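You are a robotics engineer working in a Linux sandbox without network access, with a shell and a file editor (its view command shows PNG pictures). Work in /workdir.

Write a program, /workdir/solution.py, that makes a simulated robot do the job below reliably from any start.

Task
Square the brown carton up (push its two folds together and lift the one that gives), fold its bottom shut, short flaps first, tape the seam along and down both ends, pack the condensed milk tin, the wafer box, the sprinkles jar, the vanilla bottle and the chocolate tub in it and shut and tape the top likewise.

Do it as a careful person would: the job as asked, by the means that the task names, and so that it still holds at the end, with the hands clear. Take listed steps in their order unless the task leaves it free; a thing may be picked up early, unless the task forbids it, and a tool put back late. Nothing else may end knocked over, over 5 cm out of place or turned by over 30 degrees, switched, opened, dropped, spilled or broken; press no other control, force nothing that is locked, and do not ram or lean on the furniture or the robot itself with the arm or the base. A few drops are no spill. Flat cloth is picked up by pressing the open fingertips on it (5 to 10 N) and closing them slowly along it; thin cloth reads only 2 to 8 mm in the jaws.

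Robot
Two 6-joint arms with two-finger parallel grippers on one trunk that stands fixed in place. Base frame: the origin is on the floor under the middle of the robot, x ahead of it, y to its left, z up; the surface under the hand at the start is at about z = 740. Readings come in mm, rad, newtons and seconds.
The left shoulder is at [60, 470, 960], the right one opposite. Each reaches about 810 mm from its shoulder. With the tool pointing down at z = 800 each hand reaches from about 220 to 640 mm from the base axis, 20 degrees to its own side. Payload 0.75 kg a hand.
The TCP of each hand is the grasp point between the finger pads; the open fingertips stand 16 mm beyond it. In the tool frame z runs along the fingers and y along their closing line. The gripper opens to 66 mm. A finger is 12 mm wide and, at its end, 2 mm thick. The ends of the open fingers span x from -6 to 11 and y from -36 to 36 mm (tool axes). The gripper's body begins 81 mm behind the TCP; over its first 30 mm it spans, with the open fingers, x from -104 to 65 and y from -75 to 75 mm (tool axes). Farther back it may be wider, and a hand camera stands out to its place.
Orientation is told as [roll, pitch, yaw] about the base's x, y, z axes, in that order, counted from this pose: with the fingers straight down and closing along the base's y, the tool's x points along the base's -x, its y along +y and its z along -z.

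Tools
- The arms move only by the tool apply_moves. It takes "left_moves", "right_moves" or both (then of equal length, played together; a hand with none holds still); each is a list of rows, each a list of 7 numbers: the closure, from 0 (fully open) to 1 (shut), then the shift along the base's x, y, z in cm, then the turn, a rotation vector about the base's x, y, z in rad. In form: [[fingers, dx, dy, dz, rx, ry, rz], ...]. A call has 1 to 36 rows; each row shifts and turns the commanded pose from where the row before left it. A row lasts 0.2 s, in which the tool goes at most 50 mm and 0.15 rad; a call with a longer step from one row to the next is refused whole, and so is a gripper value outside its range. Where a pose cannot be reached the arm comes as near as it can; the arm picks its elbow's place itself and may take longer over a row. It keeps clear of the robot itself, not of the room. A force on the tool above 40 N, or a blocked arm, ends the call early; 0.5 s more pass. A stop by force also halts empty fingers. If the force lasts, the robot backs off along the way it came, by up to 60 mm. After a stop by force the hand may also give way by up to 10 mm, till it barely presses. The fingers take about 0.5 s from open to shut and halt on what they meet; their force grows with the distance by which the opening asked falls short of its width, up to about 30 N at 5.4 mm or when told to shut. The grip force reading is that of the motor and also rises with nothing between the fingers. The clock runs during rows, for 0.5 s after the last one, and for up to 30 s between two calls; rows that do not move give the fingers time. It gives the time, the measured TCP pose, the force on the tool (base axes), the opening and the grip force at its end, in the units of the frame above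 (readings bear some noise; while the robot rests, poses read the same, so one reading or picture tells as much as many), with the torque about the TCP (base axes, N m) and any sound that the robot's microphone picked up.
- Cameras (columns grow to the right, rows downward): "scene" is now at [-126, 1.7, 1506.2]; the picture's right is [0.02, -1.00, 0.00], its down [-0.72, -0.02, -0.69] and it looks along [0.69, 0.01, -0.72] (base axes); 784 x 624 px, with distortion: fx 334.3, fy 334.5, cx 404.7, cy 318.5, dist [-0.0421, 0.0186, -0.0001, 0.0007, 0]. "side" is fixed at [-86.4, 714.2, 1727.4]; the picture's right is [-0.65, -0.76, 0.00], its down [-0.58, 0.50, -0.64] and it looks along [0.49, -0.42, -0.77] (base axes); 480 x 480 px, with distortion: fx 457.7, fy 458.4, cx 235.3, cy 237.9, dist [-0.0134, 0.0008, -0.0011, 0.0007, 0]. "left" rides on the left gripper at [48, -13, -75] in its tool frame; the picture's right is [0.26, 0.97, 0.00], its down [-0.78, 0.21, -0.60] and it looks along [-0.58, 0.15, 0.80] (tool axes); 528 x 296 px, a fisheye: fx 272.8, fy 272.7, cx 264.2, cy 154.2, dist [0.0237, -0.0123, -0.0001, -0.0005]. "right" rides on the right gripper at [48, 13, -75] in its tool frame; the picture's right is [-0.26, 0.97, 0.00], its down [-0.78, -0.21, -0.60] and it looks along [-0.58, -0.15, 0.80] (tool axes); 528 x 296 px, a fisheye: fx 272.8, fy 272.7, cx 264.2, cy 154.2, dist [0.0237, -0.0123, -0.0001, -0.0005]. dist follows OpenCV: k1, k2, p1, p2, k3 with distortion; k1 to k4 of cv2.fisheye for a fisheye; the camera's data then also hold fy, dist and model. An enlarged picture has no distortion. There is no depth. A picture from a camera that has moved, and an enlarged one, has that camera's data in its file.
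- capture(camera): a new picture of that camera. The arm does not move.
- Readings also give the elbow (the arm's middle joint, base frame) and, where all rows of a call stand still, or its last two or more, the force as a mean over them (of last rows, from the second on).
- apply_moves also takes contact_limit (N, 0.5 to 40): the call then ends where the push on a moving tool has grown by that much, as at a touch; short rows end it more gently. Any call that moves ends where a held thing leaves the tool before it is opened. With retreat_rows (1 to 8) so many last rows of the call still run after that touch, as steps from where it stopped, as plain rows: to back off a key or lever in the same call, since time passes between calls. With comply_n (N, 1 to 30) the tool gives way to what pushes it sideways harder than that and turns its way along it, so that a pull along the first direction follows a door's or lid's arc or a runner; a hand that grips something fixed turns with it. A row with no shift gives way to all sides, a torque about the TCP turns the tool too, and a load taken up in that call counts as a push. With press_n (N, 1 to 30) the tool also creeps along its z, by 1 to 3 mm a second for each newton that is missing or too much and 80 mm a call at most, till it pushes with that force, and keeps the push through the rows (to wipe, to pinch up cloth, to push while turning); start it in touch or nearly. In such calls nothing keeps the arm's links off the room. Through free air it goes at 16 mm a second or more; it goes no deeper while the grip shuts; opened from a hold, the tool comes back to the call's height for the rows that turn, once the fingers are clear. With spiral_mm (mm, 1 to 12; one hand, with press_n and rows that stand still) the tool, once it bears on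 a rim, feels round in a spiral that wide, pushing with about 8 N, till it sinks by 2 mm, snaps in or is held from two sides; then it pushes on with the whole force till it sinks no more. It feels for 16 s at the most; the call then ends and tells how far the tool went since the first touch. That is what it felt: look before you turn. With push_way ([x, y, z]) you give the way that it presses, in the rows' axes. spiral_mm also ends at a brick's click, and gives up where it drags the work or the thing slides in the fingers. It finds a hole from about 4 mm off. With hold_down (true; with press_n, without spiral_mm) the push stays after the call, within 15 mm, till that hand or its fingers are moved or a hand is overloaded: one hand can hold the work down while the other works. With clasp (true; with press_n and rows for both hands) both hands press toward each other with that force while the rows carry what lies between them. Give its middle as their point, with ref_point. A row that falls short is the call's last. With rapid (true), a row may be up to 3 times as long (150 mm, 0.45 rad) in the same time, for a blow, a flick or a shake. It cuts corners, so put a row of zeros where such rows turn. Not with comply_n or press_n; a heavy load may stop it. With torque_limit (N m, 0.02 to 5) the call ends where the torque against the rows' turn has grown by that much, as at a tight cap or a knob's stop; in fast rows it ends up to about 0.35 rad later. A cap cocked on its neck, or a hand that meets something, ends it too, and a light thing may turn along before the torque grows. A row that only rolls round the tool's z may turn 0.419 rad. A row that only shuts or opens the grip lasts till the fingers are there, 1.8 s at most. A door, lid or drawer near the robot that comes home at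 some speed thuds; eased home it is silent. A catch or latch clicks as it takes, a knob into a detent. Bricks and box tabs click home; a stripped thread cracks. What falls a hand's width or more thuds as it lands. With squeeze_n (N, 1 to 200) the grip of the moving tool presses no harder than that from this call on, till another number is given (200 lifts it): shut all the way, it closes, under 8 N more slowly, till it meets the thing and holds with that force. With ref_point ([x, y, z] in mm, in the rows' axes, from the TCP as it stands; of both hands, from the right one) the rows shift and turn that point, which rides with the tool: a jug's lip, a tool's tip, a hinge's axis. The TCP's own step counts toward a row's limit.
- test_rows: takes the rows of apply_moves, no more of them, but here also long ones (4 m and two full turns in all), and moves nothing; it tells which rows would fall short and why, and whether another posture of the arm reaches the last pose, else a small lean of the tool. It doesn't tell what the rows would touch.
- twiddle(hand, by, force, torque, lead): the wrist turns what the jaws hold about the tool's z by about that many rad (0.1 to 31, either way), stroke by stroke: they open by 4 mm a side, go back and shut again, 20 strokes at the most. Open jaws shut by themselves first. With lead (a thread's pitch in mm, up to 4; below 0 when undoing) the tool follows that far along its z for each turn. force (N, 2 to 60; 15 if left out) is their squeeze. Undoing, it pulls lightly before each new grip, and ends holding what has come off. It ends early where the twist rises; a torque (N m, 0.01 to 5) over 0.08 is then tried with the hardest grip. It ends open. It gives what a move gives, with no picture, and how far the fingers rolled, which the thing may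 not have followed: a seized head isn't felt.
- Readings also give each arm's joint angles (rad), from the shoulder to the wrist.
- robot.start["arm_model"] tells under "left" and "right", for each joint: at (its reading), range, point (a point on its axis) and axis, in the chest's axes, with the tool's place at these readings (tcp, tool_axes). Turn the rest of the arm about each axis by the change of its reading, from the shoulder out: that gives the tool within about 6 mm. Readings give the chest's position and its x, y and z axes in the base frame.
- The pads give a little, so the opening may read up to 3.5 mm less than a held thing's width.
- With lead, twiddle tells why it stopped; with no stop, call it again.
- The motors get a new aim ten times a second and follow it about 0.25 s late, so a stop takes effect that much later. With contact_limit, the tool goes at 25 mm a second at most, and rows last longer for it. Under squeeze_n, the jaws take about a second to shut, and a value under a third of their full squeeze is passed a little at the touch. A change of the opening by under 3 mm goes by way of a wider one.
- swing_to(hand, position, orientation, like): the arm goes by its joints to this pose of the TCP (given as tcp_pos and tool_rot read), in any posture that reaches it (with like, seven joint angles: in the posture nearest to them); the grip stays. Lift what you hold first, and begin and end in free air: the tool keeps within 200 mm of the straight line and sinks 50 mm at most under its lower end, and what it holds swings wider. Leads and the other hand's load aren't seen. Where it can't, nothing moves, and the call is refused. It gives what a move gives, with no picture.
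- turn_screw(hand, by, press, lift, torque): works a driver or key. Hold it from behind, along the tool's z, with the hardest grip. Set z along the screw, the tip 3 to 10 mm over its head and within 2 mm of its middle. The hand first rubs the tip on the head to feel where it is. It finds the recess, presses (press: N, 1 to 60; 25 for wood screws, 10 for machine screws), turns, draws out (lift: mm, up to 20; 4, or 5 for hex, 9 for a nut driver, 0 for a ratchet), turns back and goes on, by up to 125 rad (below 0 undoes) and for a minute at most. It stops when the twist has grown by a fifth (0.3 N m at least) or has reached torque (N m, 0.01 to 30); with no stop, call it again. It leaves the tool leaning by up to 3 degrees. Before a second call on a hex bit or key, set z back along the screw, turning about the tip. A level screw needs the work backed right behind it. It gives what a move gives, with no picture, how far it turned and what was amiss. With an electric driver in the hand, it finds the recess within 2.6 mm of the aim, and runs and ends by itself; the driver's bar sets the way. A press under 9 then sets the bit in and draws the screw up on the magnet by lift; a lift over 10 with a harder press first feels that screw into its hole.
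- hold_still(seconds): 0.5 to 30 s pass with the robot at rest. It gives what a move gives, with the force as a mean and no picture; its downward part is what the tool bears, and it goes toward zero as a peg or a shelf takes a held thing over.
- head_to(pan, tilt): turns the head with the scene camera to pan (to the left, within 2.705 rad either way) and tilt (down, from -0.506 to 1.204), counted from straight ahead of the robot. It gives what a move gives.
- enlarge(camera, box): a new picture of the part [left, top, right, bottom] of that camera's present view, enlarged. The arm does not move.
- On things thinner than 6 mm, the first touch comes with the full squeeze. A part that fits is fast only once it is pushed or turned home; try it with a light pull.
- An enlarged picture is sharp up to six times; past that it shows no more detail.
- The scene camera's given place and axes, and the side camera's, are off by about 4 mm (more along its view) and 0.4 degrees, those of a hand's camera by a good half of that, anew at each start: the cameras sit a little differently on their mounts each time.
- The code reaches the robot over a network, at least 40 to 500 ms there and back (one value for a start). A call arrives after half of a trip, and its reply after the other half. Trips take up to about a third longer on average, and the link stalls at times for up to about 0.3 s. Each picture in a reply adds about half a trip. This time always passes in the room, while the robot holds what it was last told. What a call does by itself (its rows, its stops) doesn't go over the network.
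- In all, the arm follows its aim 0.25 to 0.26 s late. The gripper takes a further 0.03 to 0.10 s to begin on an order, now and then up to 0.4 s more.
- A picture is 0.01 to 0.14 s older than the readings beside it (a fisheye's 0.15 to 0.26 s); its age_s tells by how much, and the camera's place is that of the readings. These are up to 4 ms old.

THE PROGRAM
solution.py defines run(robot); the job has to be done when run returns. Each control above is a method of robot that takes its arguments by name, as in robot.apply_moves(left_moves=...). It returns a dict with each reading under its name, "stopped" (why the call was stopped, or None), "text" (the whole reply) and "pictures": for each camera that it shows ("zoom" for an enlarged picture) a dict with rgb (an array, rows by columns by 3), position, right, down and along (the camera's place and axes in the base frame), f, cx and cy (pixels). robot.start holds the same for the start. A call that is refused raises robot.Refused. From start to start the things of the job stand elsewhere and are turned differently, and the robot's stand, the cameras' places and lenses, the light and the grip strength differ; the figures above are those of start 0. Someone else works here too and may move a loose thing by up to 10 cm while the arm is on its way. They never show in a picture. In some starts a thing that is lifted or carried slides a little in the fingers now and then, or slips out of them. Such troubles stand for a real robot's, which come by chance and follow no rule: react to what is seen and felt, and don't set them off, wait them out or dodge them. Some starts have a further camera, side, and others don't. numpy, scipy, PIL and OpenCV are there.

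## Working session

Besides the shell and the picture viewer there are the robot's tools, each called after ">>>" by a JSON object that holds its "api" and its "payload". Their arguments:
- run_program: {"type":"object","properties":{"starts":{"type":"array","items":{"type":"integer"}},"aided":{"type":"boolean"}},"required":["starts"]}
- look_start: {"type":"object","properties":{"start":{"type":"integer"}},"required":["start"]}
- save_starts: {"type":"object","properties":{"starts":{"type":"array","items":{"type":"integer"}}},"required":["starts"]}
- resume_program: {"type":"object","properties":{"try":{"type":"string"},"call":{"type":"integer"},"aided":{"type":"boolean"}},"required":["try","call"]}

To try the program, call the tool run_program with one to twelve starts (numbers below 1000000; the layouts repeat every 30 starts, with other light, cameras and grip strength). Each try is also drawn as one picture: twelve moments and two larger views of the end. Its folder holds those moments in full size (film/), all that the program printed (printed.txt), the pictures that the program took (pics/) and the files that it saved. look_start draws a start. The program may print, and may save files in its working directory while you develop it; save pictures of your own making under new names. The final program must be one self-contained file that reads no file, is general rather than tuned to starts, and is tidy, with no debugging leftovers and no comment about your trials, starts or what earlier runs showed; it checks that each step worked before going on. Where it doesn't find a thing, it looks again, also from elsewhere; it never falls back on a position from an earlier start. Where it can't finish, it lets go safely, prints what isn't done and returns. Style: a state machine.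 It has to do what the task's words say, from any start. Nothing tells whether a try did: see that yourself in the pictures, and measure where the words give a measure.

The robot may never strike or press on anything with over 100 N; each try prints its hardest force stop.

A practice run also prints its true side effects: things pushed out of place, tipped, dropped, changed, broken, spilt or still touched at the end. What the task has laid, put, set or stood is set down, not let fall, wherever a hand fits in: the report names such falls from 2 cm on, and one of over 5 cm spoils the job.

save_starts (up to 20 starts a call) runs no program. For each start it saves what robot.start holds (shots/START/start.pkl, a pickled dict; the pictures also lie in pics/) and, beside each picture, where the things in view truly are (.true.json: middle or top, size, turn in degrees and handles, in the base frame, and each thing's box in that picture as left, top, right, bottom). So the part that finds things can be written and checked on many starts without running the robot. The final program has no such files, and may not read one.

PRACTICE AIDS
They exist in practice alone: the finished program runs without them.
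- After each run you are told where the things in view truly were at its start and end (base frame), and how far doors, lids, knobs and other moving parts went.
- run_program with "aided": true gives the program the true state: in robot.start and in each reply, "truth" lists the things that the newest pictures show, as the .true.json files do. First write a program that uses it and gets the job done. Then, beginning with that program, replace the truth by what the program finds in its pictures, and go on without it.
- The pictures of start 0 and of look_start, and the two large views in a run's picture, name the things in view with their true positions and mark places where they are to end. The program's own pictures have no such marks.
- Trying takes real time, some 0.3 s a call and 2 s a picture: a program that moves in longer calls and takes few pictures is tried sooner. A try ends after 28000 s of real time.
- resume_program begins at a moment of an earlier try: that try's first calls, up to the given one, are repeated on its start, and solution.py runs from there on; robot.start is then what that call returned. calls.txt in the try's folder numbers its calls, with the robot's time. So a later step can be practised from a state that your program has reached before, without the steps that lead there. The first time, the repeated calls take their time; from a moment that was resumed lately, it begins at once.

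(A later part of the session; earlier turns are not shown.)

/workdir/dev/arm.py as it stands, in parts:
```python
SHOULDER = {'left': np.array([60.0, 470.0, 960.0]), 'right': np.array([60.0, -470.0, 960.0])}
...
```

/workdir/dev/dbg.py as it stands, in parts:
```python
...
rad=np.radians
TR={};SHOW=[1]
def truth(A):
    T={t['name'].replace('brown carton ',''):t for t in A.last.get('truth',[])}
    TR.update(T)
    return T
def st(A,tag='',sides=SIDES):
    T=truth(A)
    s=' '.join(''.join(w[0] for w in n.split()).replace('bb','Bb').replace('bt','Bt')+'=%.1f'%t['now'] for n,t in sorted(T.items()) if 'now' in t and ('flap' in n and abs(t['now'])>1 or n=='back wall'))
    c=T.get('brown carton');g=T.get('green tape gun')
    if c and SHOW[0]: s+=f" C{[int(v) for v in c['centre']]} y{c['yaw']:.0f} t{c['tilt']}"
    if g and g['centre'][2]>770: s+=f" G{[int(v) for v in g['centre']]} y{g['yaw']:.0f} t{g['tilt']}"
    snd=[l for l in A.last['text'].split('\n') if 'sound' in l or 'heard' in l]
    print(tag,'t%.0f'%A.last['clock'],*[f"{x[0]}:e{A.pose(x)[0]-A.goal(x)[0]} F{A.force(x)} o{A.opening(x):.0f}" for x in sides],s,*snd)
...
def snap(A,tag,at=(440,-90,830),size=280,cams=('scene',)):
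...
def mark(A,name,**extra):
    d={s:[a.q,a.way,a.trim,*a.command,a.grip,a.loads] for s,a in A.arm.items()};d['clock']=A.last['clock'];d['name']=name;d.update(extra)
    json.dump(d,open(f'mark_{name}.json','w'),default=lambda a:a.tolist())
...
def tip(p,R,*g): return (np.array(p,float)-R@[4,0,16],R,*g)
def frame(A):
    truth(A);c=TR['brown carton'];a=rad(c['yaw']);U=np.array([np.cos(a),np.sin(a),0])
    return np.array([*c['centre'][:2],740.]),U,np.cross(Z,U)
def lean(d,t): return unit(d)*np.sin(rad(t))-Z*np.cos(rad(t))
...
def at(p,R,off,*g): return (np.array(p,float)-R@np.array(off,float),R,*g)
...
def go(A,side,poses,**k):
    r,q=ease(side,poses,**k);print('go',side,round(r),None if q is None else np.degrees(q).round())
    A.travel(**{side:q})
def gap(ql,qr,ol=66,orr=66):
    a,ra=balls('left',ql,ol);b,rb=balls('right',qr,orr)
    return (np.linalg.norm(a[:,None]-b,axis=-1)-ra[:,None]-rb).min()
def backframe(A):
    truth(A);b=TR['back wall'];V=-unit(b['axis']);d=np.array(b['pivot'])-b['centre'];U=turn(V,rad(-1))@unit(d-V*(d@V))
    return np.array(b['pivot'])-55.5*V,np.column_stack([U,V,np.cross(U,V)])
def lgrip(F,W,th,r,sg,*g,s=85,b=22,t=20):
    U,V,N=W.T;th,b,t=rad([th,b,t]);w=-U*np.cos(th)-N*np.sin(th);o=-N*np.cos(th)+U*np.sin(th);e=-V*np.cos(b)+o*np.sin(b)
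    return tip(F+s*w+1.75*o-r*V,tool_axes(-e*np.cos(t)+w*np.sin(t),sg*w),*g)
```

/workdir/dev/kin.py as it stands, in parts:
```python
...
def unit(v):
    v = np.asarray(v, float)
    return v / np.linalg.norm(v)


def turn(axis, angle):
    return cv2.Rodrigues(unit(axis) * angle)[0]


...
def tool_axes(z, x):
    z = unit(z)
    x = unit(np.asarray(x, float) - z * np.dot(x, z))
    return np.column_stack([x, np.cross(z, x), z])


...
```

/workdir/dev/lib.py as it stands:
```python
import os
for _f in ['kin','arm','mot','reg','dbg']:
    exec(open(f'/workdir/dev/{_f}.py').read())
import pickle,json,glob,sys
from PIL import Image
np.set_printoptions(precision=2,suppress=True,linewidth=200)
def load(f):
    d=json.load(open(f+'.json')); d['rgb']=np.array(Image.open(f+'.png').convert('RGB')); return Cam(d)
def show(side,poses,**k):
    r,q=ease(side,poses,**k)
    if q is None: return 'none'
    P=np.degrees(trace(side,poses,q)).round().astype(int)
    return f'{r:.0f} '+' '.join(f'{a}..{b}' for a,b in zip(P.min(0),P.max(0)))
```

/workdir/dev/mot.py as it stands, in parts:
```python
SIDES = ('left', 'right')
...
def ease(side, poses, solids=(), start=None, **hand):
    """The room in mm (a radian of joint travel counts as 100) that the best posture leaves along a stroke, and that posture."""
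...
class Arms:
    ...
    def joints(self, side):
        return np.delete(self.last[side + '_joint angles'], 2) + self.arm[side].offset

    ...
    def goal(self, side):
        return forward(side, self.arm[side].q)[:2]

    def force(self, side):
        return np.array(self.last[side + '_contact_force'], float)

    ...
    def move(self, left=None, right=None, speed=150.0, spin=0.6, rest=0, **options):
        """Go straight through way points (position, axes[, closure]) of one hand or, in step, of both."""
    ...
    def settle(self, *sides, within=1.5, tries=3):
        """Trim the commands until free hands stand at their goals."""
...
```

>>> {"api": "resume_program", "payload": {"try": "022_start0", "call": 42, "aided": true}}

```text
start 0: the program ran to its end; ended at 110 s after 15 calls; force stops 0; side effects: none; picture: runs/023_start0/film.png
truly, at the start (base frame, mm): brown carton middle [493.0, -44.0, 742.0], turned -94.0 degrees; condensed milk tin middle [359.0, 205.0, 773.0], turned -3.0 degrees; brown carton inside top [444.0, -40.0, 818.0], turned -94.0 degrees; wafer box middle [442.0, 154.0, 780.0], turned 74.0 degrees; sprinkles jar middle [618.0, 144.0, 777.0], turned -4.0 degrees; vanilla bottle middle [548.0, 143.0, 781.0], turned 172.0 degrees; chocolate tub middle [643.0, 233.0, 767.0], turned 63.0 degrees; brown carton left bottom flap middle [405.0, -12.0, 748.0], turned to 0.0 degrees (shut 90.0, open 0.0); brown carton front bottom flap middle [399.0, -37.0, 742.0], turned to 0.0 degrees (shut 90.0, open 0.0); brown carton back bottom flap middle [388.0, -186.0, 751.0], turned to 0.0 degrees (shut 90.0, open 0.0); brown carton left wall middle [495.0, -19.0, 748.0], turned to 2.0 degrees (shut 90.0,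 open 0.0); brown carton back wall middle [481.0, -193.0, 751.0], turned to 178.0 degrees (shut 90.0, open 0.0); brown carton left top flap middle [585.0, -26.0, 748.0], turned to 0.0 degrees (shut 90.0, open 0.0); brown carton front top flap middle [587.0, -51.0, 742.0], turned to 0.0 degrees (shut 90.0, open 0.0); brown carton back top flap middle [575.0, -201.0, 751.0], turned to 0.0 degrees (shut 90.0, open 0.0); yellow pudding basin middle [465.0, 510.0, 776.0], turned -90.0 degrees
truly, at the end (base frame, mm): brown carton middle [466.0, -74.0, 871.0], turned 177.0 degrees; condensed milk tin middle [359.0, 205.0, 773.0], turned -3.0 degrees; brown carton inside top [462.0, -151.0, 921.0], turned 177.0 degrees; wafer box middle [442.0, 154.0, 780.0], turned 74.0 degrees; sprinkles jar middle [618.0, 144.0, 777.0], turned -4.0 degrees; vanilla bottle middle [548.0, 143.0, 781.0], turned 172.0 degrees; chocolate tub middle [643.0, 233.0, 767.0], turned 63.0 degrees; brown carton back bottom flap middle [392.0, -233.0, 957.0], turned to -39.2 degrees (shut 90.0, open 0.0); brown carton right bottom flap middle [327.0, -135.0, 961.0], turned to -1.5 degrees (shut 90.0, open 0.0); brown carton back wall middle [393.0, -209.0, 871.0], turned to 116.2 degrees (shut 90.0, open 0.0); avocado wedge middle [332.0, 306.0, 756.0], turned -84.0 degrees; avocado cube middle [332.0, 364.0, 756.0], turned -96.0 degrees; blue tasting dish middle [332.0, 335.0, 744.0], turned -90.0 degrees; green tape gun middle [445.0, -399.0, 769.0], turned 7.0 degrees; brown carton right wall middle [328.0, -135.0, 871.0], turned to 63.8 degrees (shut 90.0, open 0.0); coil spring middle [423.0, 276.0, 762.0], turned -90.0 degrees
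truly, parts that move: brown carton left bottom flap turns from 90 (shut) to 0 (open) degrees: 0 at the start, 0 to 0 on the way, 0 at the end; brown carton front bottom flap turns from 90 (shut) to 0 (open) degrees: 0 at the start, 0 to 0.2 on the way, 0.2 at the end; brown carton back bottom flap turns from 90 (shut) to 0 (open) degrees: 0 at the start, -47.6 to 0 on the way, -39.2 at the end; brown carton left wall turns from 90 (shut) to 0 (open) degrees: 2 at the start, 2 to 106.1 on the way, 63.8 at the end; brown carton back wall turns from 90 (shut) to 0 (open) degrees: 178 at the start, 73.9 to 178 on the way, 116.2 at the end; brown carton left top flap turns from 90 (shut) to 0 (open) degrees: 0 at the start, -0.3 to 0 on the way, -0.3 at the end; brown carton front top flap turns from 90 (shut) to 0 (open) degrees: 0 at the start, 0 to 0 on the way, 0 at the end; brown carton back top flap turns from 90 (shut) to 0 (open) degrees: 0 at the start, -4.2 to 0 on the way, -0.9 at the end
```

```bash
cd /workdir; dev/last 2 600
```

```text
/workdir/runs/023_start0
opened t95 l:e[1.4 -1.9 1.3] F[1.5 -3.3 1.1] o66 r:e[-0.6 2.3 1.7] F[0.7 0.6 -0.1] o2 Bbf=-38.2 bw=109.5 rbf=-1.5 rtf=1.4 C[368, -50, 850] y180 t43
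free t96 l:e[0.5 0.2 -0. ] F[3.3 -7.9 2.6] o66 r:e[-0.8 2. 1.1] F[0.7 1.3 -1.2] o2 Bbf=-38.2 bw=109.5 rbf=-1.5 C[368, -51, 850] y180 t43
upright t101 r:e[-0.7 -0. -1.8] F[0.7 -0.5 4.1] o2 Bbf=-37.3 bw=115.7 rbf=-1.5 C[462, -80, 871] y177 t88
[290. -207.3 931.5] [[-1. -0. -0.1]
 [0.1 -0. -1. ]
 [-0. -1. 0. ]]
down t103 r:e[1.3 2.9 9.8] F[-4.1 -2.1 13.7] o3 Bbf=-39.6 Btf=-4.2 bw=116.2 rbf=-1.5 C[466, -73, 871] y177 t90
stands t107 r:e[0.6 1. 1.9] F[0.2 0.2 -3.4] o26 Bbf=-39.2 bw=116.2 rbf=-1.5 C[466, -74, 871] y177 t90
stands t109 r:e[1.9 1. 1.3] F[1.6 -0.3 -3.3] o26 Bbf=-39.2 bw=116.2 rbf=-1.5 C[466, -74, 871] y177 t90
{'name': 'brown carton', 'centre': [466.0, -74.0, 871.0], 'size': [200.0, 111.0, 4.0], 'yaw': 177.0, 'tilt': 90, 'foot_top_z': [816.0, 927.0]}
{'name': 'brown carton inside', 'top': [462.0, -151.0, 921.0], 'size': [188.0, 138.0], 'yaw': 177.0}
{'name': 'brown carton back wall', 'centre': [393.0, -209.0, 871.0], 'axis': [0.0, 0.0, 1.0], 'pivot': [293.0, -202.0, 871.0], 'now': 116.2}
{'name': 'brown carton right wall', 'centre': [328.0, -135.0, 871.0], 'axis': [0.0, 0.0, 1.0], 'pivot': [366.0, -71.0, 871.0], 'now': 63.8}
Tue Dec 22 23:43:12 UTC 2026
```

View /workdir/v/a.jpg

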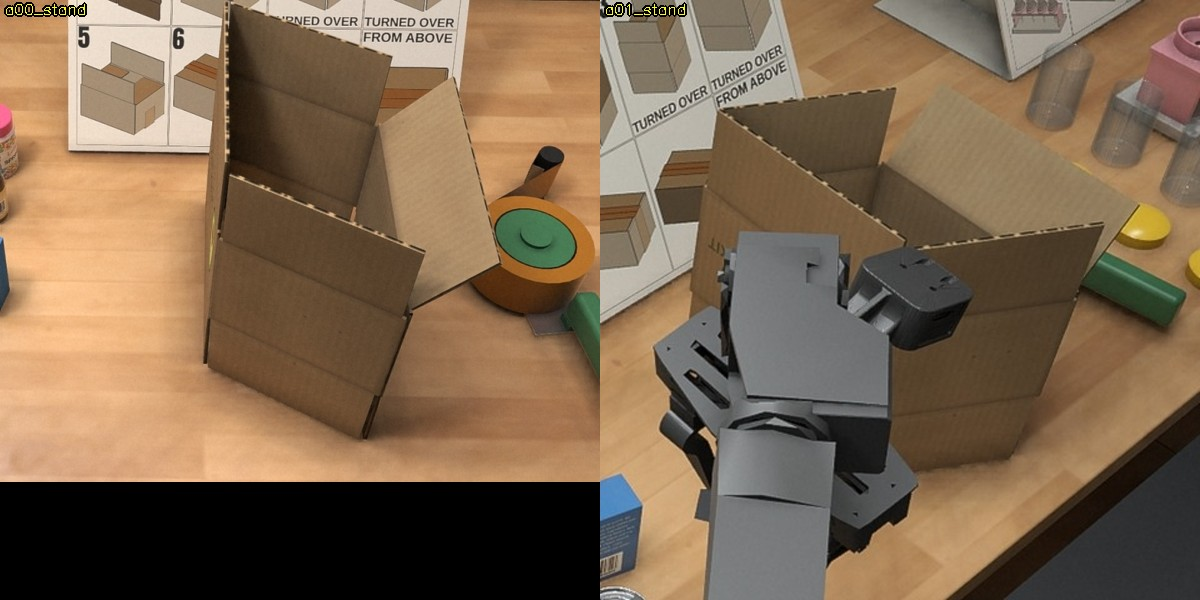

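```bash
cd /workdir
cat >> dev/dbg.py <<'E'
class Box:
    def __init__(s,x,y,yaw,H):
        s.C=np.array([x,y,H],float);s.a=turn(Z,rad(yaw))@X;s.b=np.cross(Z,s.a)
    def P(s,a,b,z): return s.C+a*s.a+b*s.b+z*Z
    def flap(s,n,al,r,off=0):
        short=abs(n@s.a)>.5;al=rad(al)
        return s.C+n*(101.75 if short else 76.75)-3.5*short*Z+r*(np.cos(al)*Z-np.sin(al)*n)+(1.75+off)*(np.cos(al)*n+np.sin(al)*Z)
def finger(p,R,n,g=0):
    return at(p,R,[5,np.sign(R[:,1]@n)*33*(1-g),16],g)
def tbox(A,H=926):
    truth(A);c=TR['brown carton'];a=turn(Z,rad(c['yaw']))@X
    o=[np.array(TR[k]['centre']) for k in('back wall',) if k in TR][0]
    m=(o+c['centre'])/2;y=(c['yaw']+90)%180-90
    return Box(m[0],m[1],y,H)
E
cat > dev/e10.py <<'E'
def exp(A):
    A.move(right=(None,None));F,W=backframe(A)
    L=lambda th,r,*g,**k:lgrip(F,W,th,r,1,*g,s=90,t=35,b=0)
    A.move(left=[L(105,30),L(90,30),L(82,30)]);A.move(left=(None,None,0),rest=3)
    A.move(left=L(82,120))
    A.move(left=(A.goal('left')[0]+[0,200,30],None))
    p,R=A.goal('right');hold=W.T@(p-F),W.T@R
    B=Box(400,-110,-35,926);a,b=B.a,B.b
    W0=np.column_stack([-a,-Z,-b]);G=lambda z,*g:(B.P(-133,-67.5,z)+W0@hold[0],W0@hold[1],*g)
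    A.move(right=[G(70),G(25)],rest=2);F,W=backframe(A);p,R=A.goal('right');hold=W.T@(p-F),W.T@R
    A.move(right=[G(15),G(1)],speed=30);st(A,'down',['right'])
    p,R=A.goal('right');h=B.P(0,-69,0)
    A.move(right=[(h+turn(a,-rad(t))@(p-h),turn(a,-rad(t))@R) for t in(15,30)]);st(A,'unbend',['right'])
    A.move(right=(None,None,.3),rest=3);p,R=A.goal('right');A.move(right=(p-90*R[:,2]-20*b,R));st(A,'stands',['right'])
    B=tbox(A);a,b=B.a,B.b;print(B.C,a)
    RL=tool_axes(lean(a,55),-a);RR=tool_axes(lean(b,8),-b)
    Lp=lambda al,off=0,r=50:tip(B.flap(-a,al,r,off),RL,0)
    Rp=lambda al,off=0,r=60:finger(B.flap(a,al,r,off)-b*20*min(1,al/60),RR,a)
    go(A,'left',[Lp(0,90),Lp(0,30),Lp(45),Lp(90)]);go(A,'right',[Rp(0,25,110),Rp(0),Rp(90)])
    A.move(left=Lp(0,30),right=Rp(0,25));A.settle(*SIDES);st(A,'ready');mark(A,'ready')
    A.move(left=Lp(0,8),right=Rp(0,0),speed=40);st(A,'touch',[])
    for al in(15,30,45,60):
        A.move(left=Lp(al),right=Rp(al),speed=40);st(A,f'al{al}',[])
    snap(A,'half',B.C,200,('scene',))
    A.move(left=[Lp(75,0,48),Lp(90,2,45)],right=[Rp(65),Rp(70,0,63)],speed=40);st(A,'near')
    A.move(right=[Rp(80,0,65),Rp(90,0,67)],speed=40);st(A,'both');print(gap(A.joints('left'),A.joints('right')))
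    snap(A,'both',B.C,200,('scene','side'));mark(A,'both',B=[*B.C[:2],np.degrees(np.arctan2(a[1],a[0])),926])
E
dev/mk e10.py 22 open
```

```text
/workdir/runs/022_start0 ['42', '83.6', 's', 'apply_moves'] 83.6
```

>>> {"api": "resume_program", "payload": {"try": "022_start0", "call": 42, "aided": true}}

```text
start 0: the program ran to its end; ended at 125 s after 28 calls; force stops 0; side effects: kit box left bottom is still touched; kit box right bottom is still touched; picture: runs/024_start0/film.png
truly, at the start (base frame, mm): brown carton middle [493.0, -44.0, 742.0], turned -94.0 degrees; condensed milk tin middle [359.0, 205.0, 773.0], turned -3.0 degrees; brown carton inside top [444.0, -40.0, 818.0], turned -94.0 degrees; wafer box middle [442.0, 154.0, 780.0], turned 74.0 degrees; sprinkles jar middle [618.0, 144.0, 777.0], turned -4.0 degrees; vanilla bottle middle [548.0, 143.0, 781.0], turned 172.0 degrees; chocolate tub middle [643.0, 233.0, 767.0], turned 63.0 degrees; brown carton left bottom flap middle [405.0, -12.0, 748.0], turned to 0.0 degrees (shut 90.0, open 0.0); brown carton front bottom flap middle [399.0, -37.0, 742.0], turned to 0.0 degrees (shut 90.0, open 0.0); brown carton back bottom flap middle [388.0, -186.0, 751.0], turned to 0.0 degrees (shut 90.0, open 0.0); brown carton left wall middle [495.0, -19.0, 748.0], turned to 2.0 degrees (shut 90.0, open 0.0); brown carton back wall middle [481.0, -193.0, 751.0], turned to 178.0 degrees (shut 90.0, open 0.0); brown carton left top flap middle [585.0, -26.0, 748.0], turned to 0.0 degrees (shut 90.0, open 0.0); brown carton front top flap middle [587.0, -51.0, 742.0], turned to 0.0 degrees (shut 90.0, open 0.0); brown carton back top flap middle [575.0, -201.0, 751.0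], turned to 0.0 degrees (shut 90.0, open 0.0); yellow pudding basin middle [465.0, 510.0, 776.0], turned -90.0 degrees
truly, at the end (base frame, mm): brown carton middle [432.0, -48.0, 871.0], turned 152.0 degrees; condensed milk tin middle [359.0, 205.0, 773.0], turned -3.0 degrees; brown carton inside top [396.0, -116.0, 921.0], turned 152.0 degrees; wafer box middle [442.0, 154.0, 780.0], turned 74.0 degrees; sprinkles jar middle [618.0, 144.0, 777.0], turned -4.0 degrees; vanilla bottle middle [548.0, 143.0, 781.0], turned 172.0 degrees; chocolate tub middle [643.0, 233.0, 767.0], turned 63.0 degrees; brown carton right bottom flap middle [323.0, -84.0, 934.0], turned to 74.0 degrees (shut 90.0, open 0.0); brown carton left bottom flap middle [447.0, -134.0, 939.0], turned to 65.1 degrees (shut 90.0, open 0.0); brown carton right wall middle [294.0, -61.0, 871.0], turned to 79.0 degrees (shut 90.0, open 0.0); brown carton back bottom flap middle [324.0, -192.0, 955.0], turned to -43.1 degrees (shut 90.0, open 0.0); brown carton front bottom flap middle [438.0, -37.0, 963.0], turned to -20.0 degrees (shut 90.0, open 0.0); brown carton back wall middle [337.0, -169.0, 871.0], turned to 101.0 degrees (shut 90.0, open 0.0); brown carton left wall middle [474.0, -156.0, 871.0], turned to 79.0 degrees (shut 90.0, open 0.0); brown carton right top flap middle [295.0, -61.0, 781.0], turned to 1.3 degrees (shut 90.0, open 0.0); brown carton back top flap middle [338.0, -166.0, 777.0], turned to 4.5 degrees (shut 90.0, open 0.0)
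truly, parts that move: brown carton left bottom flap turns from 90 (shut) to 0 (open) degrees: 0 at the start, 0 to 65.1 on the way, 65.1 at the end; brown carton front bottom flap turns from 90 (shut) to 0 (open) degrees: 0 at the start, -20 to 0.2 on the way, -20 at the end; brown carton back bottom flap turns from 90 (shut) to 0 (open) degrees: 0 at the start, -43.1 to 0 on the way, -43.1 at the end; brown carton left wall turns from 90 (shut) to 0 (open) degrees: 2 at the start, 2 to 105.4 on the way, 79 at the end; brown carton back wall turns from 90 (shut) to 0 (open) degrees: 178 at the start, 74.6 to 178 on the way, 101 at the end; brown carton left top flap turns from 90 (shut) to 0 (open) degrees: 0 at the start, -0.3 to 0 on the way, -0.3 at the end; brown carton front top flap turns from 90 (shut) to 0 (open) degrees: 0 at the start, 0 to 0 on the way, 0 at the end; brown carton back top flap turns from 90 (shut) to 0 (open) degrees: 0 at the start, -0.1 to 5.8 on the way, 4.5 at the end
```

```bash
cd /workdir; dev/last 3 500
```

```text
/workdir/runs/024_start0
down t98 r:e[0.7 -0. -2. ] F[0.3 -0.4 4.2] o2 Bbf=-40.2 bw=120.2 rbf=-1.5 C[473, -80, 871] y145 t90
unbend t100 r:e[0.6 1.4 1.7] F[-3.4 -4.8 0. ] o2 Bbf=-12.5 bw=121.6 rbf=-1.5 C[474, -79, 872] y146 t89
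stands t103 r:e[1.6 1. 1.1] F[0. 0.2 -3.3] o46 Bbf=-30.7 bw=122.0 rbf=-1.4 rtf=1.4 C[473, -81, 871] y146 t90
[403. -112.5 926. ] [0.8 -0.6 0. ]
go left 40 [84. 11. 108. -68. 43. 96.]
go right 41 [35. 30. 49. 3. 94. -21.]
ready t115 l:e[0.6 -1.4 0.2] F[1.3 -2.6 0.8] o66 r:e[0.8 0.8 3.9] F[5.3 3.4 2. ] o66 Bbf=-30.7 bw=122.0 rbf=-1.4 rtf=1.4 C[473, -81, 871] y146 t90
touch t116 Bbf=-30.9 bw=121.3 lbf=3.6 rbf=3.6 rtf=1.4 C[468, -76, 871] y150 t90
al15 t117 Bbf=-31.0 bw=117.1 fbf=-1.9 lbf=9.1 rbf=14.3 rtf=1.3 C[463, -70, 871] y153 t90
al30 t119 Bbf=-31.0 bw=107.4 fbf=-1.7 lbf=13.6 rbf=34.8 rtf=1.3 C[445, -53, 872] y153 t90
al45 t120 Bbf=-31.0 bw=104.4 fbf=-3.8 lbf=23.9 rbf=50.6 rtf=1.3 C[438, -52, 871] y153 t90
al60 t121 Bbf=-31.1 Btf=5.1 bw=101.9 fbf=-6.0 lbf=36.3 rbf=65.4 rtf=1.3 C[433, -50, 871] y153 t90
near t123 l:e[-7. -3.1 18.7] F[-2.8 -3.8 14.3] o66 r:e[9.6 -3.5 12. ] F[8.8 2.3 11. ] o66 Bbf=-37.5 Btf=5.8 bw=101.4 fbf=-8.3 lbf=44.6 rbf=72.8 rtf=1.3 C[431, -50, 871] y153 t90
both t124 l:e[-5.7 -2.4 18.6] F[-3.1 2. 14.6] o66 r:e[9.6 -1.2 19. ] F[1. -4.6 26. ] o66 Bbf=-41.6 Btf=4.7 bw=101.1 fbf=-19.8 lbf=64.8 rbf=73.8 rtf=1.3 C[432, -48, 871] y152 t90
31.361699945422508
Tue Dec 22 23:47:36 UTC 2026
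```

View /workdir/v/a.jpg

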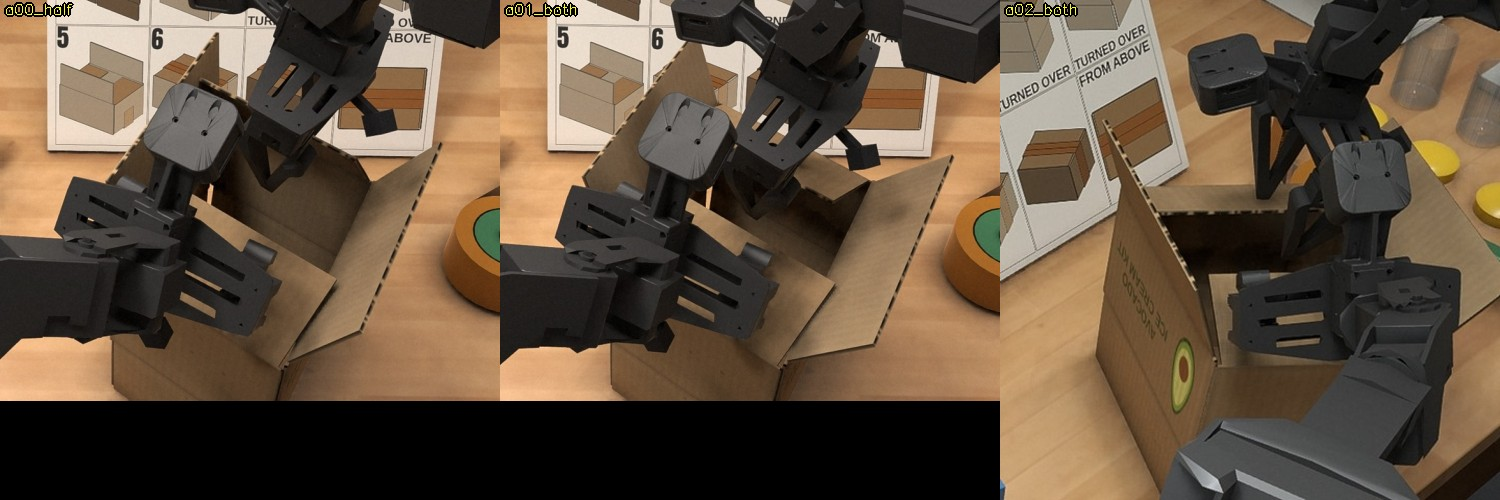

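```bash
cd /workdir; cat > dev/e11.py <<'E'
def exp(A):
    SHOW[0]=0
    A.move(right=(None,None));F,W=backframe(A)
    L=lambda th,*g:lgrip(F,W,th,30,1,*g,s=90,t=35,b=0)
    def probe(tag):
        A.move(left=[L(105),L(90),L(78)]);A.move(left=(None,None,0),rest=5);st(A,tag,[])
        A.move(left=(None,None,0),rest=25);st(A,tag,[])
        A.move(left=[L(75,1)],rest=2);A.move(left=[L(90),L(105),L(110)]);st(A,'out',['left'])
    A.move(left=L(110))
    A.robot.hold_still(seconds=30);probe('30s')
    A.robot.hold_still(seconds=30);A.robot.hold_still(seconds=30);probe('60s')
    for k in range(4): A.move(left=[L(t) for t in(95,80,65,50,35,50,65,80,95,110)])
    probe('worked')
E
dev/mk e11.py 22 open
```

```text
/workdir/runs/022_start0 ['42', '83.6', 's', 'apply_moves'] 83.6
```

>>> {"api": "resume_program", "payload": {"try": "022_start0", "call": 42, "aided": true}}

```text
start 0: the program ran to its end; ended at 247 s after 24 calls; force stops 0; side effects: kit box right is still touched; kit box back bottom is still touched; kit box right bottom is still touched; kit box right top is still touched; picture: runs/025_start0/film.png
truly, at the start (base frame, mm): brown carton middle [493.0, -44.0, 742.0], turned -94.0 degrees; condensed milk tin middle [359.0, 205.0, 773.0], turned -3.0 degrees; brown carton inside top [444.0, -40.0, 818.0], turned -94.0 degrees; wafer box middle [442.0, 154.0, 780.0], turned 74.0 degrees; sprinkles jar middle [618.0, 144.0, 777.0], turned -4.0 degrees; vanilla bottle middle [548.0, 143.0, 781.0], turned 172.0 degrees; chocolate tub middle [643.0, 233.0, 767.0], turned 63.0 degrees; brown carton left bottom flap middle [405.0, -12.0, 748.0], turned to 0.0 degrees (shut 90.0, open 0.0); brown carton front bottom flap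 middle [399.0, -37.0, 742.0], turned to 0.0 degrees (shut 90.0, open 0.0); brown carton back bottom flap middle [388.0, -186.0, 751.0], turned to 0.0 degrees (shut 90.0, open 0.0); brown carton left wall middle [495.0, -19.0, 748.0], turned to 2.0 degrees (shut 90.0, open 0.0); brown carton back wall middle [481.0, -193.0, 751.0], turned to 178.0 degrees (shut 90.0, open 0.0); brown carton left top flap middle [585.0, -26.0, 748.0], turned to 0.0 degrees (shut 90.0, open 0.0); brown carton front top flap middle [587.0, -51.0, 742.0], turned to 0.0 degrees (shut 90.0, open 0.0); brown carton back top flap middle [575.0, -201.0, 751.0], turned to 0.0 degrees (shut 90.0, open 0.0); yellow pudding basin middle [465.0, 510.0, 776.0], turned -90.0 degrees
truly, at the end (base frame, mm): brown carton middle [278.0, -60.0, 850.0], turned -178.0 degrees; condensed milk tin middle [359.0, 205.0, 773.0], turned -3.0 degrees; brown carton inside top [287.0, -70.0, 941.0], turned -178.0 degrees; wafer box middle [442.0, 154.0, 780.0], turned 74.0 degrees; sprinkles jar middle [618.0, 144.0, 777.0], turned -4.0 degrees; vanilla bottle middle [548.0, 143.0, 781.0], turned 172.0 degrees; chocolate tub middle [643.0, 233.0, 767.0], turned 63.0 degrees; brown carton right bottom flap middle [200.0, -41.0, 974.0], turned to -4.6 degrees (shut 90.0, open 0.0); brown carton back bottom flap middle [328.0, -105.0, 1036.0], turned to -41.9 degrees (shut 90.0, open 0.0); brown carton right wall middle [199.0, -110.0, 917.0], turned to 101.9 degrees (shut 90.0, open 0.0); brown carton front bottom flap middle [282.0, 13.0, 910.0], turned to 0.1 degrees (shut 90.0, open 0.0); brown carton back wall middle [323.0, -154.0, 963.0], turned to 78.1 degrees (shut 90.0, open 0.0); brown carton left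 bottom flap middle [405.0, -34.0, 954.0], turned to 0.0 degrees (shut 90.0, open 0.0); brown carton left wall middle [402.0, -104.0, 897.0], turned to 101.9 degrees (shut 90.0, open 0.0); brown carton right top flap middle [197.0, -179.0, 859.0], turned to 2.3 degrees (shut 90.0, open 0.0); brown carton back top flap middle [319.0, -227.0, 903.0], turned to -0.1 degrees (shut 90.0, open 0.0)
truly, parts that move: brown carton left bottom flap turns from 90 (shut) to 0 (open) degrees: 0 at the start, 0 to 0 on the way, 0 at the end; brown carton front bottom flap turns from 90 (shut) to 0 (open) degrees: 0 at the start, 0 to 0.2 on the way, 0.1 at the end; brown carton back bottom flap turns from 90 (shut) to 0 (open) degrees: 0 at the start, -41.9 to 0 on the way, -41.9 at the end; brown carton left wall turns from 90 (shut) to 0 (open) degrees: 2 at the start, 2 to 105.4 on the way, 101.9 at the end; brown carton back wall turns from 90 (shut) to 0 (open) degrees: 178 at the start, 74.6 to 178 on the way, 78.1 at the end; brown carton left top flap turns from 90 (shut) to 0 (open) degrees: 0 at the start, 0 to 0 on the way, 0 at the end; brown carton front top flap turns from 90 (shut) to 0 (open) degrees: 0 at the start, 0 to 0 on the way, 0 at the end; brown carton back top flap turns from 90 (shut) to 0 (open) degrees: 0 at the start, -0.1 to 0 on the way, -0.1 at the end
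```

```bash
cd /workdir; dev/last 3 500
```

```text
/workdir/runs/025_start0
30s t122 Bbf=-38.8 bw=110.5 rbf=-1.4 rtf=1.4
30s t127 Bbf=-38.8 bw=110.5 rbf=-1.4 rtf=1.4
out t131 l:e[9.5 1.2 0.5] F[0.1 6.2 -1.7] o3 Bbf=-40.0 bw=76.2 rbf=-3.9 rtf=2.2
60s t197 Bbf=-39.3 bw=109.5 rbf=-1.1 rtf=1.5
60s t203 Bbf=-39.3 bw=109.5 rbf=-1.1 rtf=1.4
out t206 l:e[8.6 0.6 -0.5] F[0.9 7.1 -2.6] o3 Bbf=-40.2 bw=76.6 rbf=-4.1 rtf=2.0
worked t238 Bbf=-40.9 bw=109.5 rbf=-1.2 rtf=1.5
worked t244 Bbf=-40.9 bw=109.6 rbf=-1.2 rtf=1.4
out t247 l:e[8.2 -0.2 -1.2] F[0.2 4.5 -3.3] o3 Bbf=-41.9 bw=78.1 rbf=-4.6 rtf=2.3
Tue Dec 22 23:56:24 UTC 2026
```

```bash
cd /workdir
cat > dev/e12.py <<'E'
def exp(A):
    A.move(right=(None,None));B=tbox(A);a,b=B.a,B.b
    th=lambda:180-TR['back wall']['now']
    th0=th();w=turn(Z,rad(th0))@a;n=turn(Z,-np.pi/2)@w
    def RL(n):return tool_axes(lean(n,55),-n)
    def RR(n):return tool_axes(lean(np.cross(Z,n),8),-np.cross(Z,n))
    def pt(sg,t,al,r,off,s):
        w=turn(Z,rad(t))@a;n=turn(Z,-np.pi/2)@w;al=rad(al)
        return B.C+sg*(100*a+1.75*n+s*w)-3.5*Z+r*(np.cos(al)*Z-np.sin(al)*n*sg)+(1.75+off)*(np.cos(al)*n*sg+np.sin(al)*Z),n
    def Lp(t,al,off=0,r=50):
        p,n=pt(-1,t,al,r,off,15);return tip(p,RL(n),0)
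    def Rp(t,al,off=0,r=55):
        p,n=pt(1,t,al,r,off,15);return finger(p,RR(n),n)
    A.move(left=Lp(th0,0,30),right=Rp(th0,0,25));A.settle(*SIDES)
    A.move(left=Lp(th0,0,3),right=Rp(th0,0,0),speed=40);st(A,'touch',[])
    A.move(left=Lp(th0,15,3),right=Rp(th0,15,0),speed=40);st(A,'15',[])
    A.move(left=[Lp(t,15+(t-th0)/2,3) for t in np.linspace(th0,90,5)],right=[Rp(t,15+(t-th0)/2) for t in np.linspace(th0,90,5)],speed=40);st(A,'30')
    for al in(45,60,75,90):
        A.move(left=Lp(90,al,3),right=Rp(90,al-10),speed=40);st(A,f'al{al}',[])
    st(A,'');mark(A,'sq',B=[*B.C[:2],np.degrees(np.arctan2(a[1],a[0])),926])
    snap(A,'both',B.C,200,('scene',))
    for al in(100,110):
        A.move(left=Lp(90,al,3),right=Rp(90,al-10),speed=40);st(A,f'al{al}')
    A.move(left=[Lp(90,90,30),Lp(90,0,90)]);st(A,'span')
    p,R=A.goal('right')
    for d in(10,20,30):
        A.move(right=(p-d*Z,R),speed=30);st(A,f'd{d}',['right'])
        if A.force('right')[2]>25:break
    A.move(right=(p+110*Z,R),speed=50,rest=4);st(A,'free',[])
    snap(A,'free',B.C,200,('scene','side'));mark(A,'free')
E
dev/mk e12.py 24 ready
```

```text
/workdir/runs/024_start0 ['58', '114.6', 's', 'apply_moves'] 114.6
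```

>>> {"api": "resume_program", "payload": {"try": "024_start0", "call": 58, "aided": true}}

```text
start 0: the program ran to its end; ended at 141 s after 22 calls; force stops 0; side effects: none; picture: runs/026_start0/film.png
truly, at the start (base frame, mm): brown carton middle [493.0, -44.0, 742.0], turned -94.0 degrees; condensed milk tin middle [359.0, 205.0, 773.0], turned -3.0 degrees; brown carton inside top [444.0, -40.0, 818.0], turned -94.0 degrees; wafer box middle [442.0, 154.0, 780.0], turned 74.0 degrees; sprinkles jar middle [618.0, 144.0, 777.0], turned -4.0 degrees; vanilla bottle middle [548.0, 143.0, 781.0], turned 172.0 degrees; chocolate tub middle [643.0, 233.0, 767.0], turned 63.0 degrees; brown carton left bottom flap middle [405.0, -12.0, 748.0], turned to 0.0 degrees (shut 90.0, open 0.0); brown carton front bottom flap middle [399.0, -37.0, 742.0], turned to 0.0 degrees (shut 90.0, open 0.0); brown carton back bottom flap middle [388.0, -186.0, 751.0], turned to 0.0 degrees (shut 90.0, open 0.0); brown carton left wall middle [495.0, -19.0, 748.0], turned to 2.0 degrees (shut 90.0, open 0.0); brown carton back wall middle [481.0, -193.0, 751.0], turned to 178.0 degrees (shut 90.0, open 0.0); brown carton left top flap middle [585.0, -26.0, 748.0], turned to 0.0 degrees (shut 90.0, open 0.0); brown carton front top flap middle [587.0, -51.0, 742.0], turned to 0.0 degrees (shut 90.0, open 0.0); brown carton back top flap middle [575.0, -201.0, 751.0], turned to 0.0 degrees (shut 90.0, open 0.0); yellow pudding basin middle [465.0, 510.0, 776.0], turned -90.0 degrees
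truly, at the end (base frame, mm): brown carton middle [430.0, -32.0, 871.0], turned 172.0 degrees; condensed milk tin middle [359.0, 205.0, 773.0], turned -3.0 degrees; brown carton inside top [419.0, -108.0, 921.0], turned 172.0 degrees; wafer box middle [442.0, 154.0, 780.0], turned 74.0 degrees; sprinkles jar middle [618.0, 144.0, 777.0], turned -4.0 degrees; vanilla bottle middle [548.0, 143.0, 781.0], turned 172.0 degrees; chocolate tub middle [643.0, 233.0, 767.0], turned 63.0 degrees; brown carton left bottom flap middle [470.0, -97.0, 958.0], turned to 26.1 degrees (shut 90.0, open 0.0); brown carton right bottom flap middle [296.0, -88.0, 957.0], turned to 26.9 degrees (shut 90.0, open 0.0); brown carton front bottom flap middle [431.0, -22.0, 964.0], turned to -15.5 degrees (shut 90.0, open 0.0); brown carton back bottom flap middle [333.0, -178.0, 956.0], turned to -41.3 degrees (shut 90.0, open 0.0); brown carton right wall middle [282.0, -78.0, 871.0], turned to 59.4 degrees (shut 90.0, open 0.0); brown carton left wall middle [483.0, -107.0, 871.0], turned to 59.4 degrees (shut 90.0, open 0.0); brown carton back wall middle [336.0, -153.0, 871.0], turned to 120.6 degrees (shut 90.0, open 0.0); brown carton right top flap middle [283.0, -78.0, 782.0], turned to 1.2 degrees (shut 90.0, open 0.0); brown carton back top flap middle [336.0, -154.0, 778.0], turned to -1.6 degrees (shut 90.0, open 0.0)
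truly, parts that move: brown carton left bottom flap turns from 90 (shut) to 0 (open) degrees: 0 at the start, 0 to 50.4 on the way, 26.1 at the end; brown carton front bottom flap turns from 90 (shut) to 0 (open) degrees: 0 at the start, -32.9 to 0.2 on the way, -15.5 at the end; brown carton back bottom flap turns from 90 (shut) to 0 (open) degrees: 0 at the start, -48.3 to 0 on the way, -41.3 at the end; brown carton left wall turns from 90 (shut) to 0 (open) degrees: 2 at the start, 2 to 105.4 on the way, 59.4 at the end; brown carton back wall turns from 90 (shut) to 0 (open) degrees: 178 at the start, 74.6 to 178 on the way, 120.6 at the end; brown carton left top flap turns from 90 (shut) to 0 (open) degrees: 0 at the start, -1.3 to 0 on the way, -1.3 at the end; brown carton front top flap turns from 90 (shut) to 0 (open) degrees: 0 at the start, 0 to 7.2 on the way, 7.2 at the end; brown carton back top flap turns from 90 (shut) to 0 (open) degrees: 0 at the start, -1.6 to 1.9 on the way, -1.6 at the end
```

```bash
cd /workdir; dev/last 3 500
```

```text
/workdir/runs/026_start0
touch t122 Bbf=-30.7 bw=122.2 rbf=1.6 rtf=1.4 C[473, -80, 871] y146 t90
15 t123 Bbf=-30.8 bw=126.1 fbf=-1.4 lbf=5.9 rbf=8.5 rtf=1.4 C[475, -81, 871] y150 t90
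30 t126 l:e[-10.2 -9. 3.9] F[-6. 8.8 1.2] o66 r:e[4.8 -9.3 9.8] F[12.8 4.8 2.2] o66 Bbf=-31.0 bw=124.0 fbf=-4.2 lbf=10.9 rbf=17.5 rtf=1.3 C[459, -54, 871] y169 t90
al45 t127 Bbf=-31.0 bw=124.0 fbf=-4.5 lbf=11.5 rbf=28.3 rtf=1.3 C[457, -54, 871] y170 t90
al60 t128 Bbf=-31.0 bw=123.8 fbf=-8.1 lbf=17.5 rbf=41.3 rtf=1.3 C[457, -53, 871] y170 t90
al75 t129 Bbf=-38.7 bw=123.1 fbf=-11.8 lbf=23.6 rbf=49.5 rtf=1.3 C[454, -52, 871] y171 t90
al90 t130 Bbf=-45.5 Btf=1.6 bw=123.3 fbf=-17.5 lbf=31.7 rbf=51.0 rtf=1.3 C[453, -53, 871] y172 t90
 t130 l:e[-16.3 -16.9 28.2] F[-11.3 11.5 14.3] o66 r:e[12.3 -13.8 32. ] F[5.6 -5.6 14.9] o66 Bbf=-45.5 Btf=1.6 bw=123.3 fbf=-17.5 lbf=31.7 rbf=51.0 rtf=1.3 C[453, -53, 871] y172 t90
al100 t132 l:e[-16. -17.3 35.2] F[-9.9 2.5 19.1] o66 r:e[12.9 -12.7 30. ] F[6. -5.3 21.5] o66 Bbf=-47.2 Btf=1.9 bw=123.1 fbf=-27.0 lbf=43.5 rbf=51.6 rtf=1.2 C[453, -53, 871] y172 t90
al110 t133 l:e[-13.9 -18.2 44. ] F[-8.7 5.1 22.9] o66 r:e[11.2 -9.8 34.8] F[2.6 -3.3 31.4] o66 Bbf=-48.3 Btf=1.5 bw=122.9 fbf=-32.7 lbf=49.5 rbf=52.0 rtf=1.2 C[453, -53, 871] y172 t90
span t135 l:e[1.3 -5.1 1.2] F[1.4 -7.3 -1.5] o66 r:e[10.4 -6.8 35.6] F[2.4 -3.3 23. ] o66 Bbf=-41.4 bw=122.1 fbf=-32.6 ftf=5.0 lbf=50.0 rbf=26.9 C[453, -47, 871] y172 t90
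d10 t136 r:e[10.9 -3.6 45.4] F[3.4 -0.4 31.1] o66 Bbf=-41.4 bw=122.1 fbf=-32.9 ftf=7.2 lbf=50.4 ltf=-1.3 rbf=26.9 C[454, -44, 871] y172 t90
free t140 Bbf=-41.3 Btf=-1.6 bw=120.6 fbf=-15.5 lbf=26.1 rbf=26.9 rtf=1.2 C[430, -32, 871] y172 t90
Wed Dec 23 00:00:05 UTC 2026
```

View /workdir/v/a.jpg

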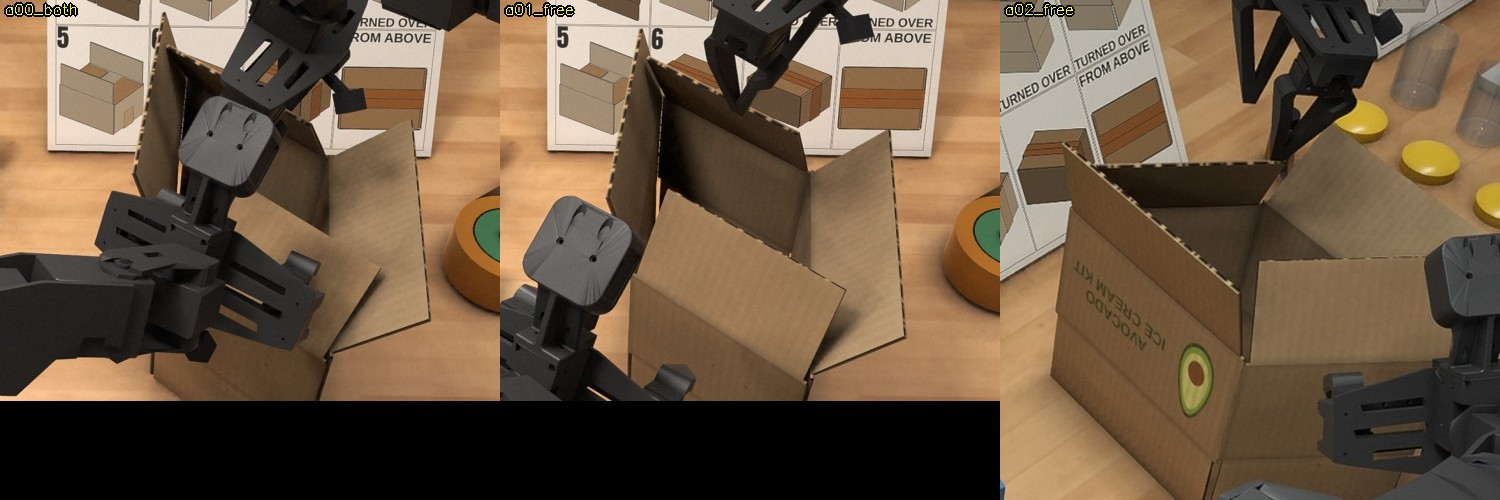

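```bash
cd /workdir
cat > dev/e13.py <<'E'
def exp(A):
    O,U,V=frame(A)
    P=lambda u,v,z:O+u*U+v*V+z*Z
    d=unit((P(-50,0,0)-SHOULDER['left'])*[1,1,0]);RL=tool_axes(lean(d,28),-d)
    RR=tool_axes(lean(-U,20),U)
    go(A,'right',[tip(P(110,0,z),RR) for z in(130,0)]);go(A,'left',[tip(P(-50,0,z),RL) for z in(130,0)]);print(gap(A.joints('left'),A.joints('right')))
    A.move(right=(None,None))
E
cat > dev/t1.py <<'E'
from lib import *
O=np.array([493,-44,740.]);U=turn(Z,rad(-94))@X;V=np.cross(Z,U)
P=lambda u,v,z:O+u*U+v*V+z*Z
d=unit((P(-50,0,0)-SHOULDER['left'])*[1,1,0])
for xl,xr in((-d,U),(-d,-V),(-V,-V)):
    RL=tool_axes(lean(d,28),xl);RR=tool_axes(lean(-U,20),xr)
    rl,ql=ease('left',[tip(P(-60,0,z),RL) for z in(0,130)]);rr,qr=ease('right',[tip(P(95,0,z),RR) for z in(0,130)])
    print(rl,rr,gap(ql,qr,0,0))
O=O+[-70,-25,0]
for ln in(20,25,35,45):
  for sg in(1,-1):
    print(ln,sg,show('left',[tip(P(-105,0,z),tool_axes(lean(U,ln),sg*U)) for z in(100,0)]),'|',show('left',[tip(P(0,0,z),tool_axes(lean(U,ln),sg*U)) for z in(100,0)]),'|',show('right',[tip(P(255,0,z),tool_axes(lean(-U,ln),-sg*U)) for z in(150,0)]))
E
cd dev; python3 t1.py
```

```text
28.873784861608115 40.420664941310484 38.856775842395834
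28.873784861608115 40.414804197657276 78.27933486903703
29.103370740410764 40.414804197657276 75.1597638409815
20 1 35 44..44 40..50 71..74 18..22 46..57 116..121 | 4 51..51 61..68 32..37 14..15 61..73 132..135 | 40 12..12 6..27 116..121 24..39 32..55 72..92
20 -1 34 44..44 41..50 69..72 18..21 46..58 -63..-58 | none | 40 13..13 6..27 115..121 24..38 32..55 -106..-86
25 1 37 42..42 39..49 76..78 25..30 42..52 107..115 | 10 50..50 56..64 43..46 19..21 53..64 126..130 | 40 9..9 6..28 117..122 30..49 33..54 61..85
25 -1 36 43..43 39..49 74..76 24..29 42..53 -71..-64 | 8 51..51 57..65 39..43 18..21 55..66 -53..-48 | 40 10..10 6..28 117..122 30..48 33..55 -118..-93
35 1 38 39..39 37..48 83..84 41..50 38..46 87..100 | 17 48..48 50..60 57..59 32..38 43..51 110..118 | 41 3..3 8..31 120..124 43..63 40..56 42..71
35 -1 38 40..40 37..48 82..83 40..49 38..47 -91..-79 | 16 48..48 51..61 55..56 31..37 43..52 -68..-60 | 41 4..4 7..31 120..124 43..63 40..56 -136..-107
45 1 36 36..36 37..50 87..89 59..71 39..44 66..81 | 18 46..46 48..60 65..67 50..59 38..44 89..101 | 41 -1..-1 11..36 122..124 55..72 48..60 30..58
45 -1 37 37..37 37..49 87..88 58..70 39..44 -112..-97 | 18 46..46 48..60 64..65 49..58 38..44 -89..-77 | 40 0..0 10..35 122..124 55..72 48..60 -149..-120
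```

```bash
cd /workdir; cat > dev/e13.py <<'E'
TIP=np.array([4,0,16.])
def exp(A):
    O,U,V=frame(A)
    P=lambda u,v,z:O+u*U+v*V+z*Z
    d=unit((P(-50,0,0)-SHOULDER['left'])*[1,1,0]);RL=tool_axes(lean(d,28),-d)
    RR=tool_axes(lean(-U,20),-V)
    go(A,'right',[tip(P(95,0,z),RR) for z in(130,0)]);go(A,'left',[tip(P(-60,0,z),RL) for z in(130,0)])
    A.move(left=tip(P(-60,0,30),RL,1),right=tip(P(95,0,30),RR,1))
    A.move(left=tip(P(-60,0,10),RL),right=tip(P(95,0,13),RR),speed=40)
    for s in SIDES:A.arm[s].loads=[(TIP,10*Z)]
    A.move(left=(None,None),right=(None,None));st(A,'press')
    s=np.array([-70,-15,0])
    A.move(left=tip(P(-60,0,10)+s,RL),right=tip(P(95,0,13)+s,RR),speed=50);st(A,'drag')
    for k in SIDES:A.arm[k].loads=[]
    A.move(left=tip(P(-60,0,60)+s,RL),right=tip(P(95,0,60)+s,RR));O,U,V=frame(A)
    RL=tool_axes(lean(U,24),-U);RR=tool_axes(lean(-U,24),U);v=-30
    L=lambda u,z:at(P(u,v,z),RL,[0,0,16]);R=lambda u,z:at(P(u,v,z),RR,[0,0,16])
    A.move(left=[L(-108,60),L(-108,15)],right=[R(256,70),R(256,20)]);A.settle(*SIDES)
    A.move(left=L(-108,4),right=R(256,9),speed=30);A.settle(*SIDES,within=.7);st(A,'down');mark(A,'down')
    A.move(left=L(-100,3.5),right=R(250,9),speed=20);st(A,'touch')
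    snap(A,'l',P(-100,v,10),50);snap(A,'r',P(250,v,10),50)
    for f in(8,16,24,32):
        A.arm['left'].loads=[(TIP,-f*U)];A.arm['right'].loads=[(TIP,f*U)]
        A.move(left=(None,None),right=(None,None),rest=2);st(A,f'f{f}')
    for z in(13,18,25):
        A.move(right=R(249,z),speed=15,rest=2);st(A,f'z{z}')
    snap(A,'l',P(-100,v,10),50);snap(A,'r',P(250,v,20),50)
E
dev/mk e13.py
```

```text
(no output)
```

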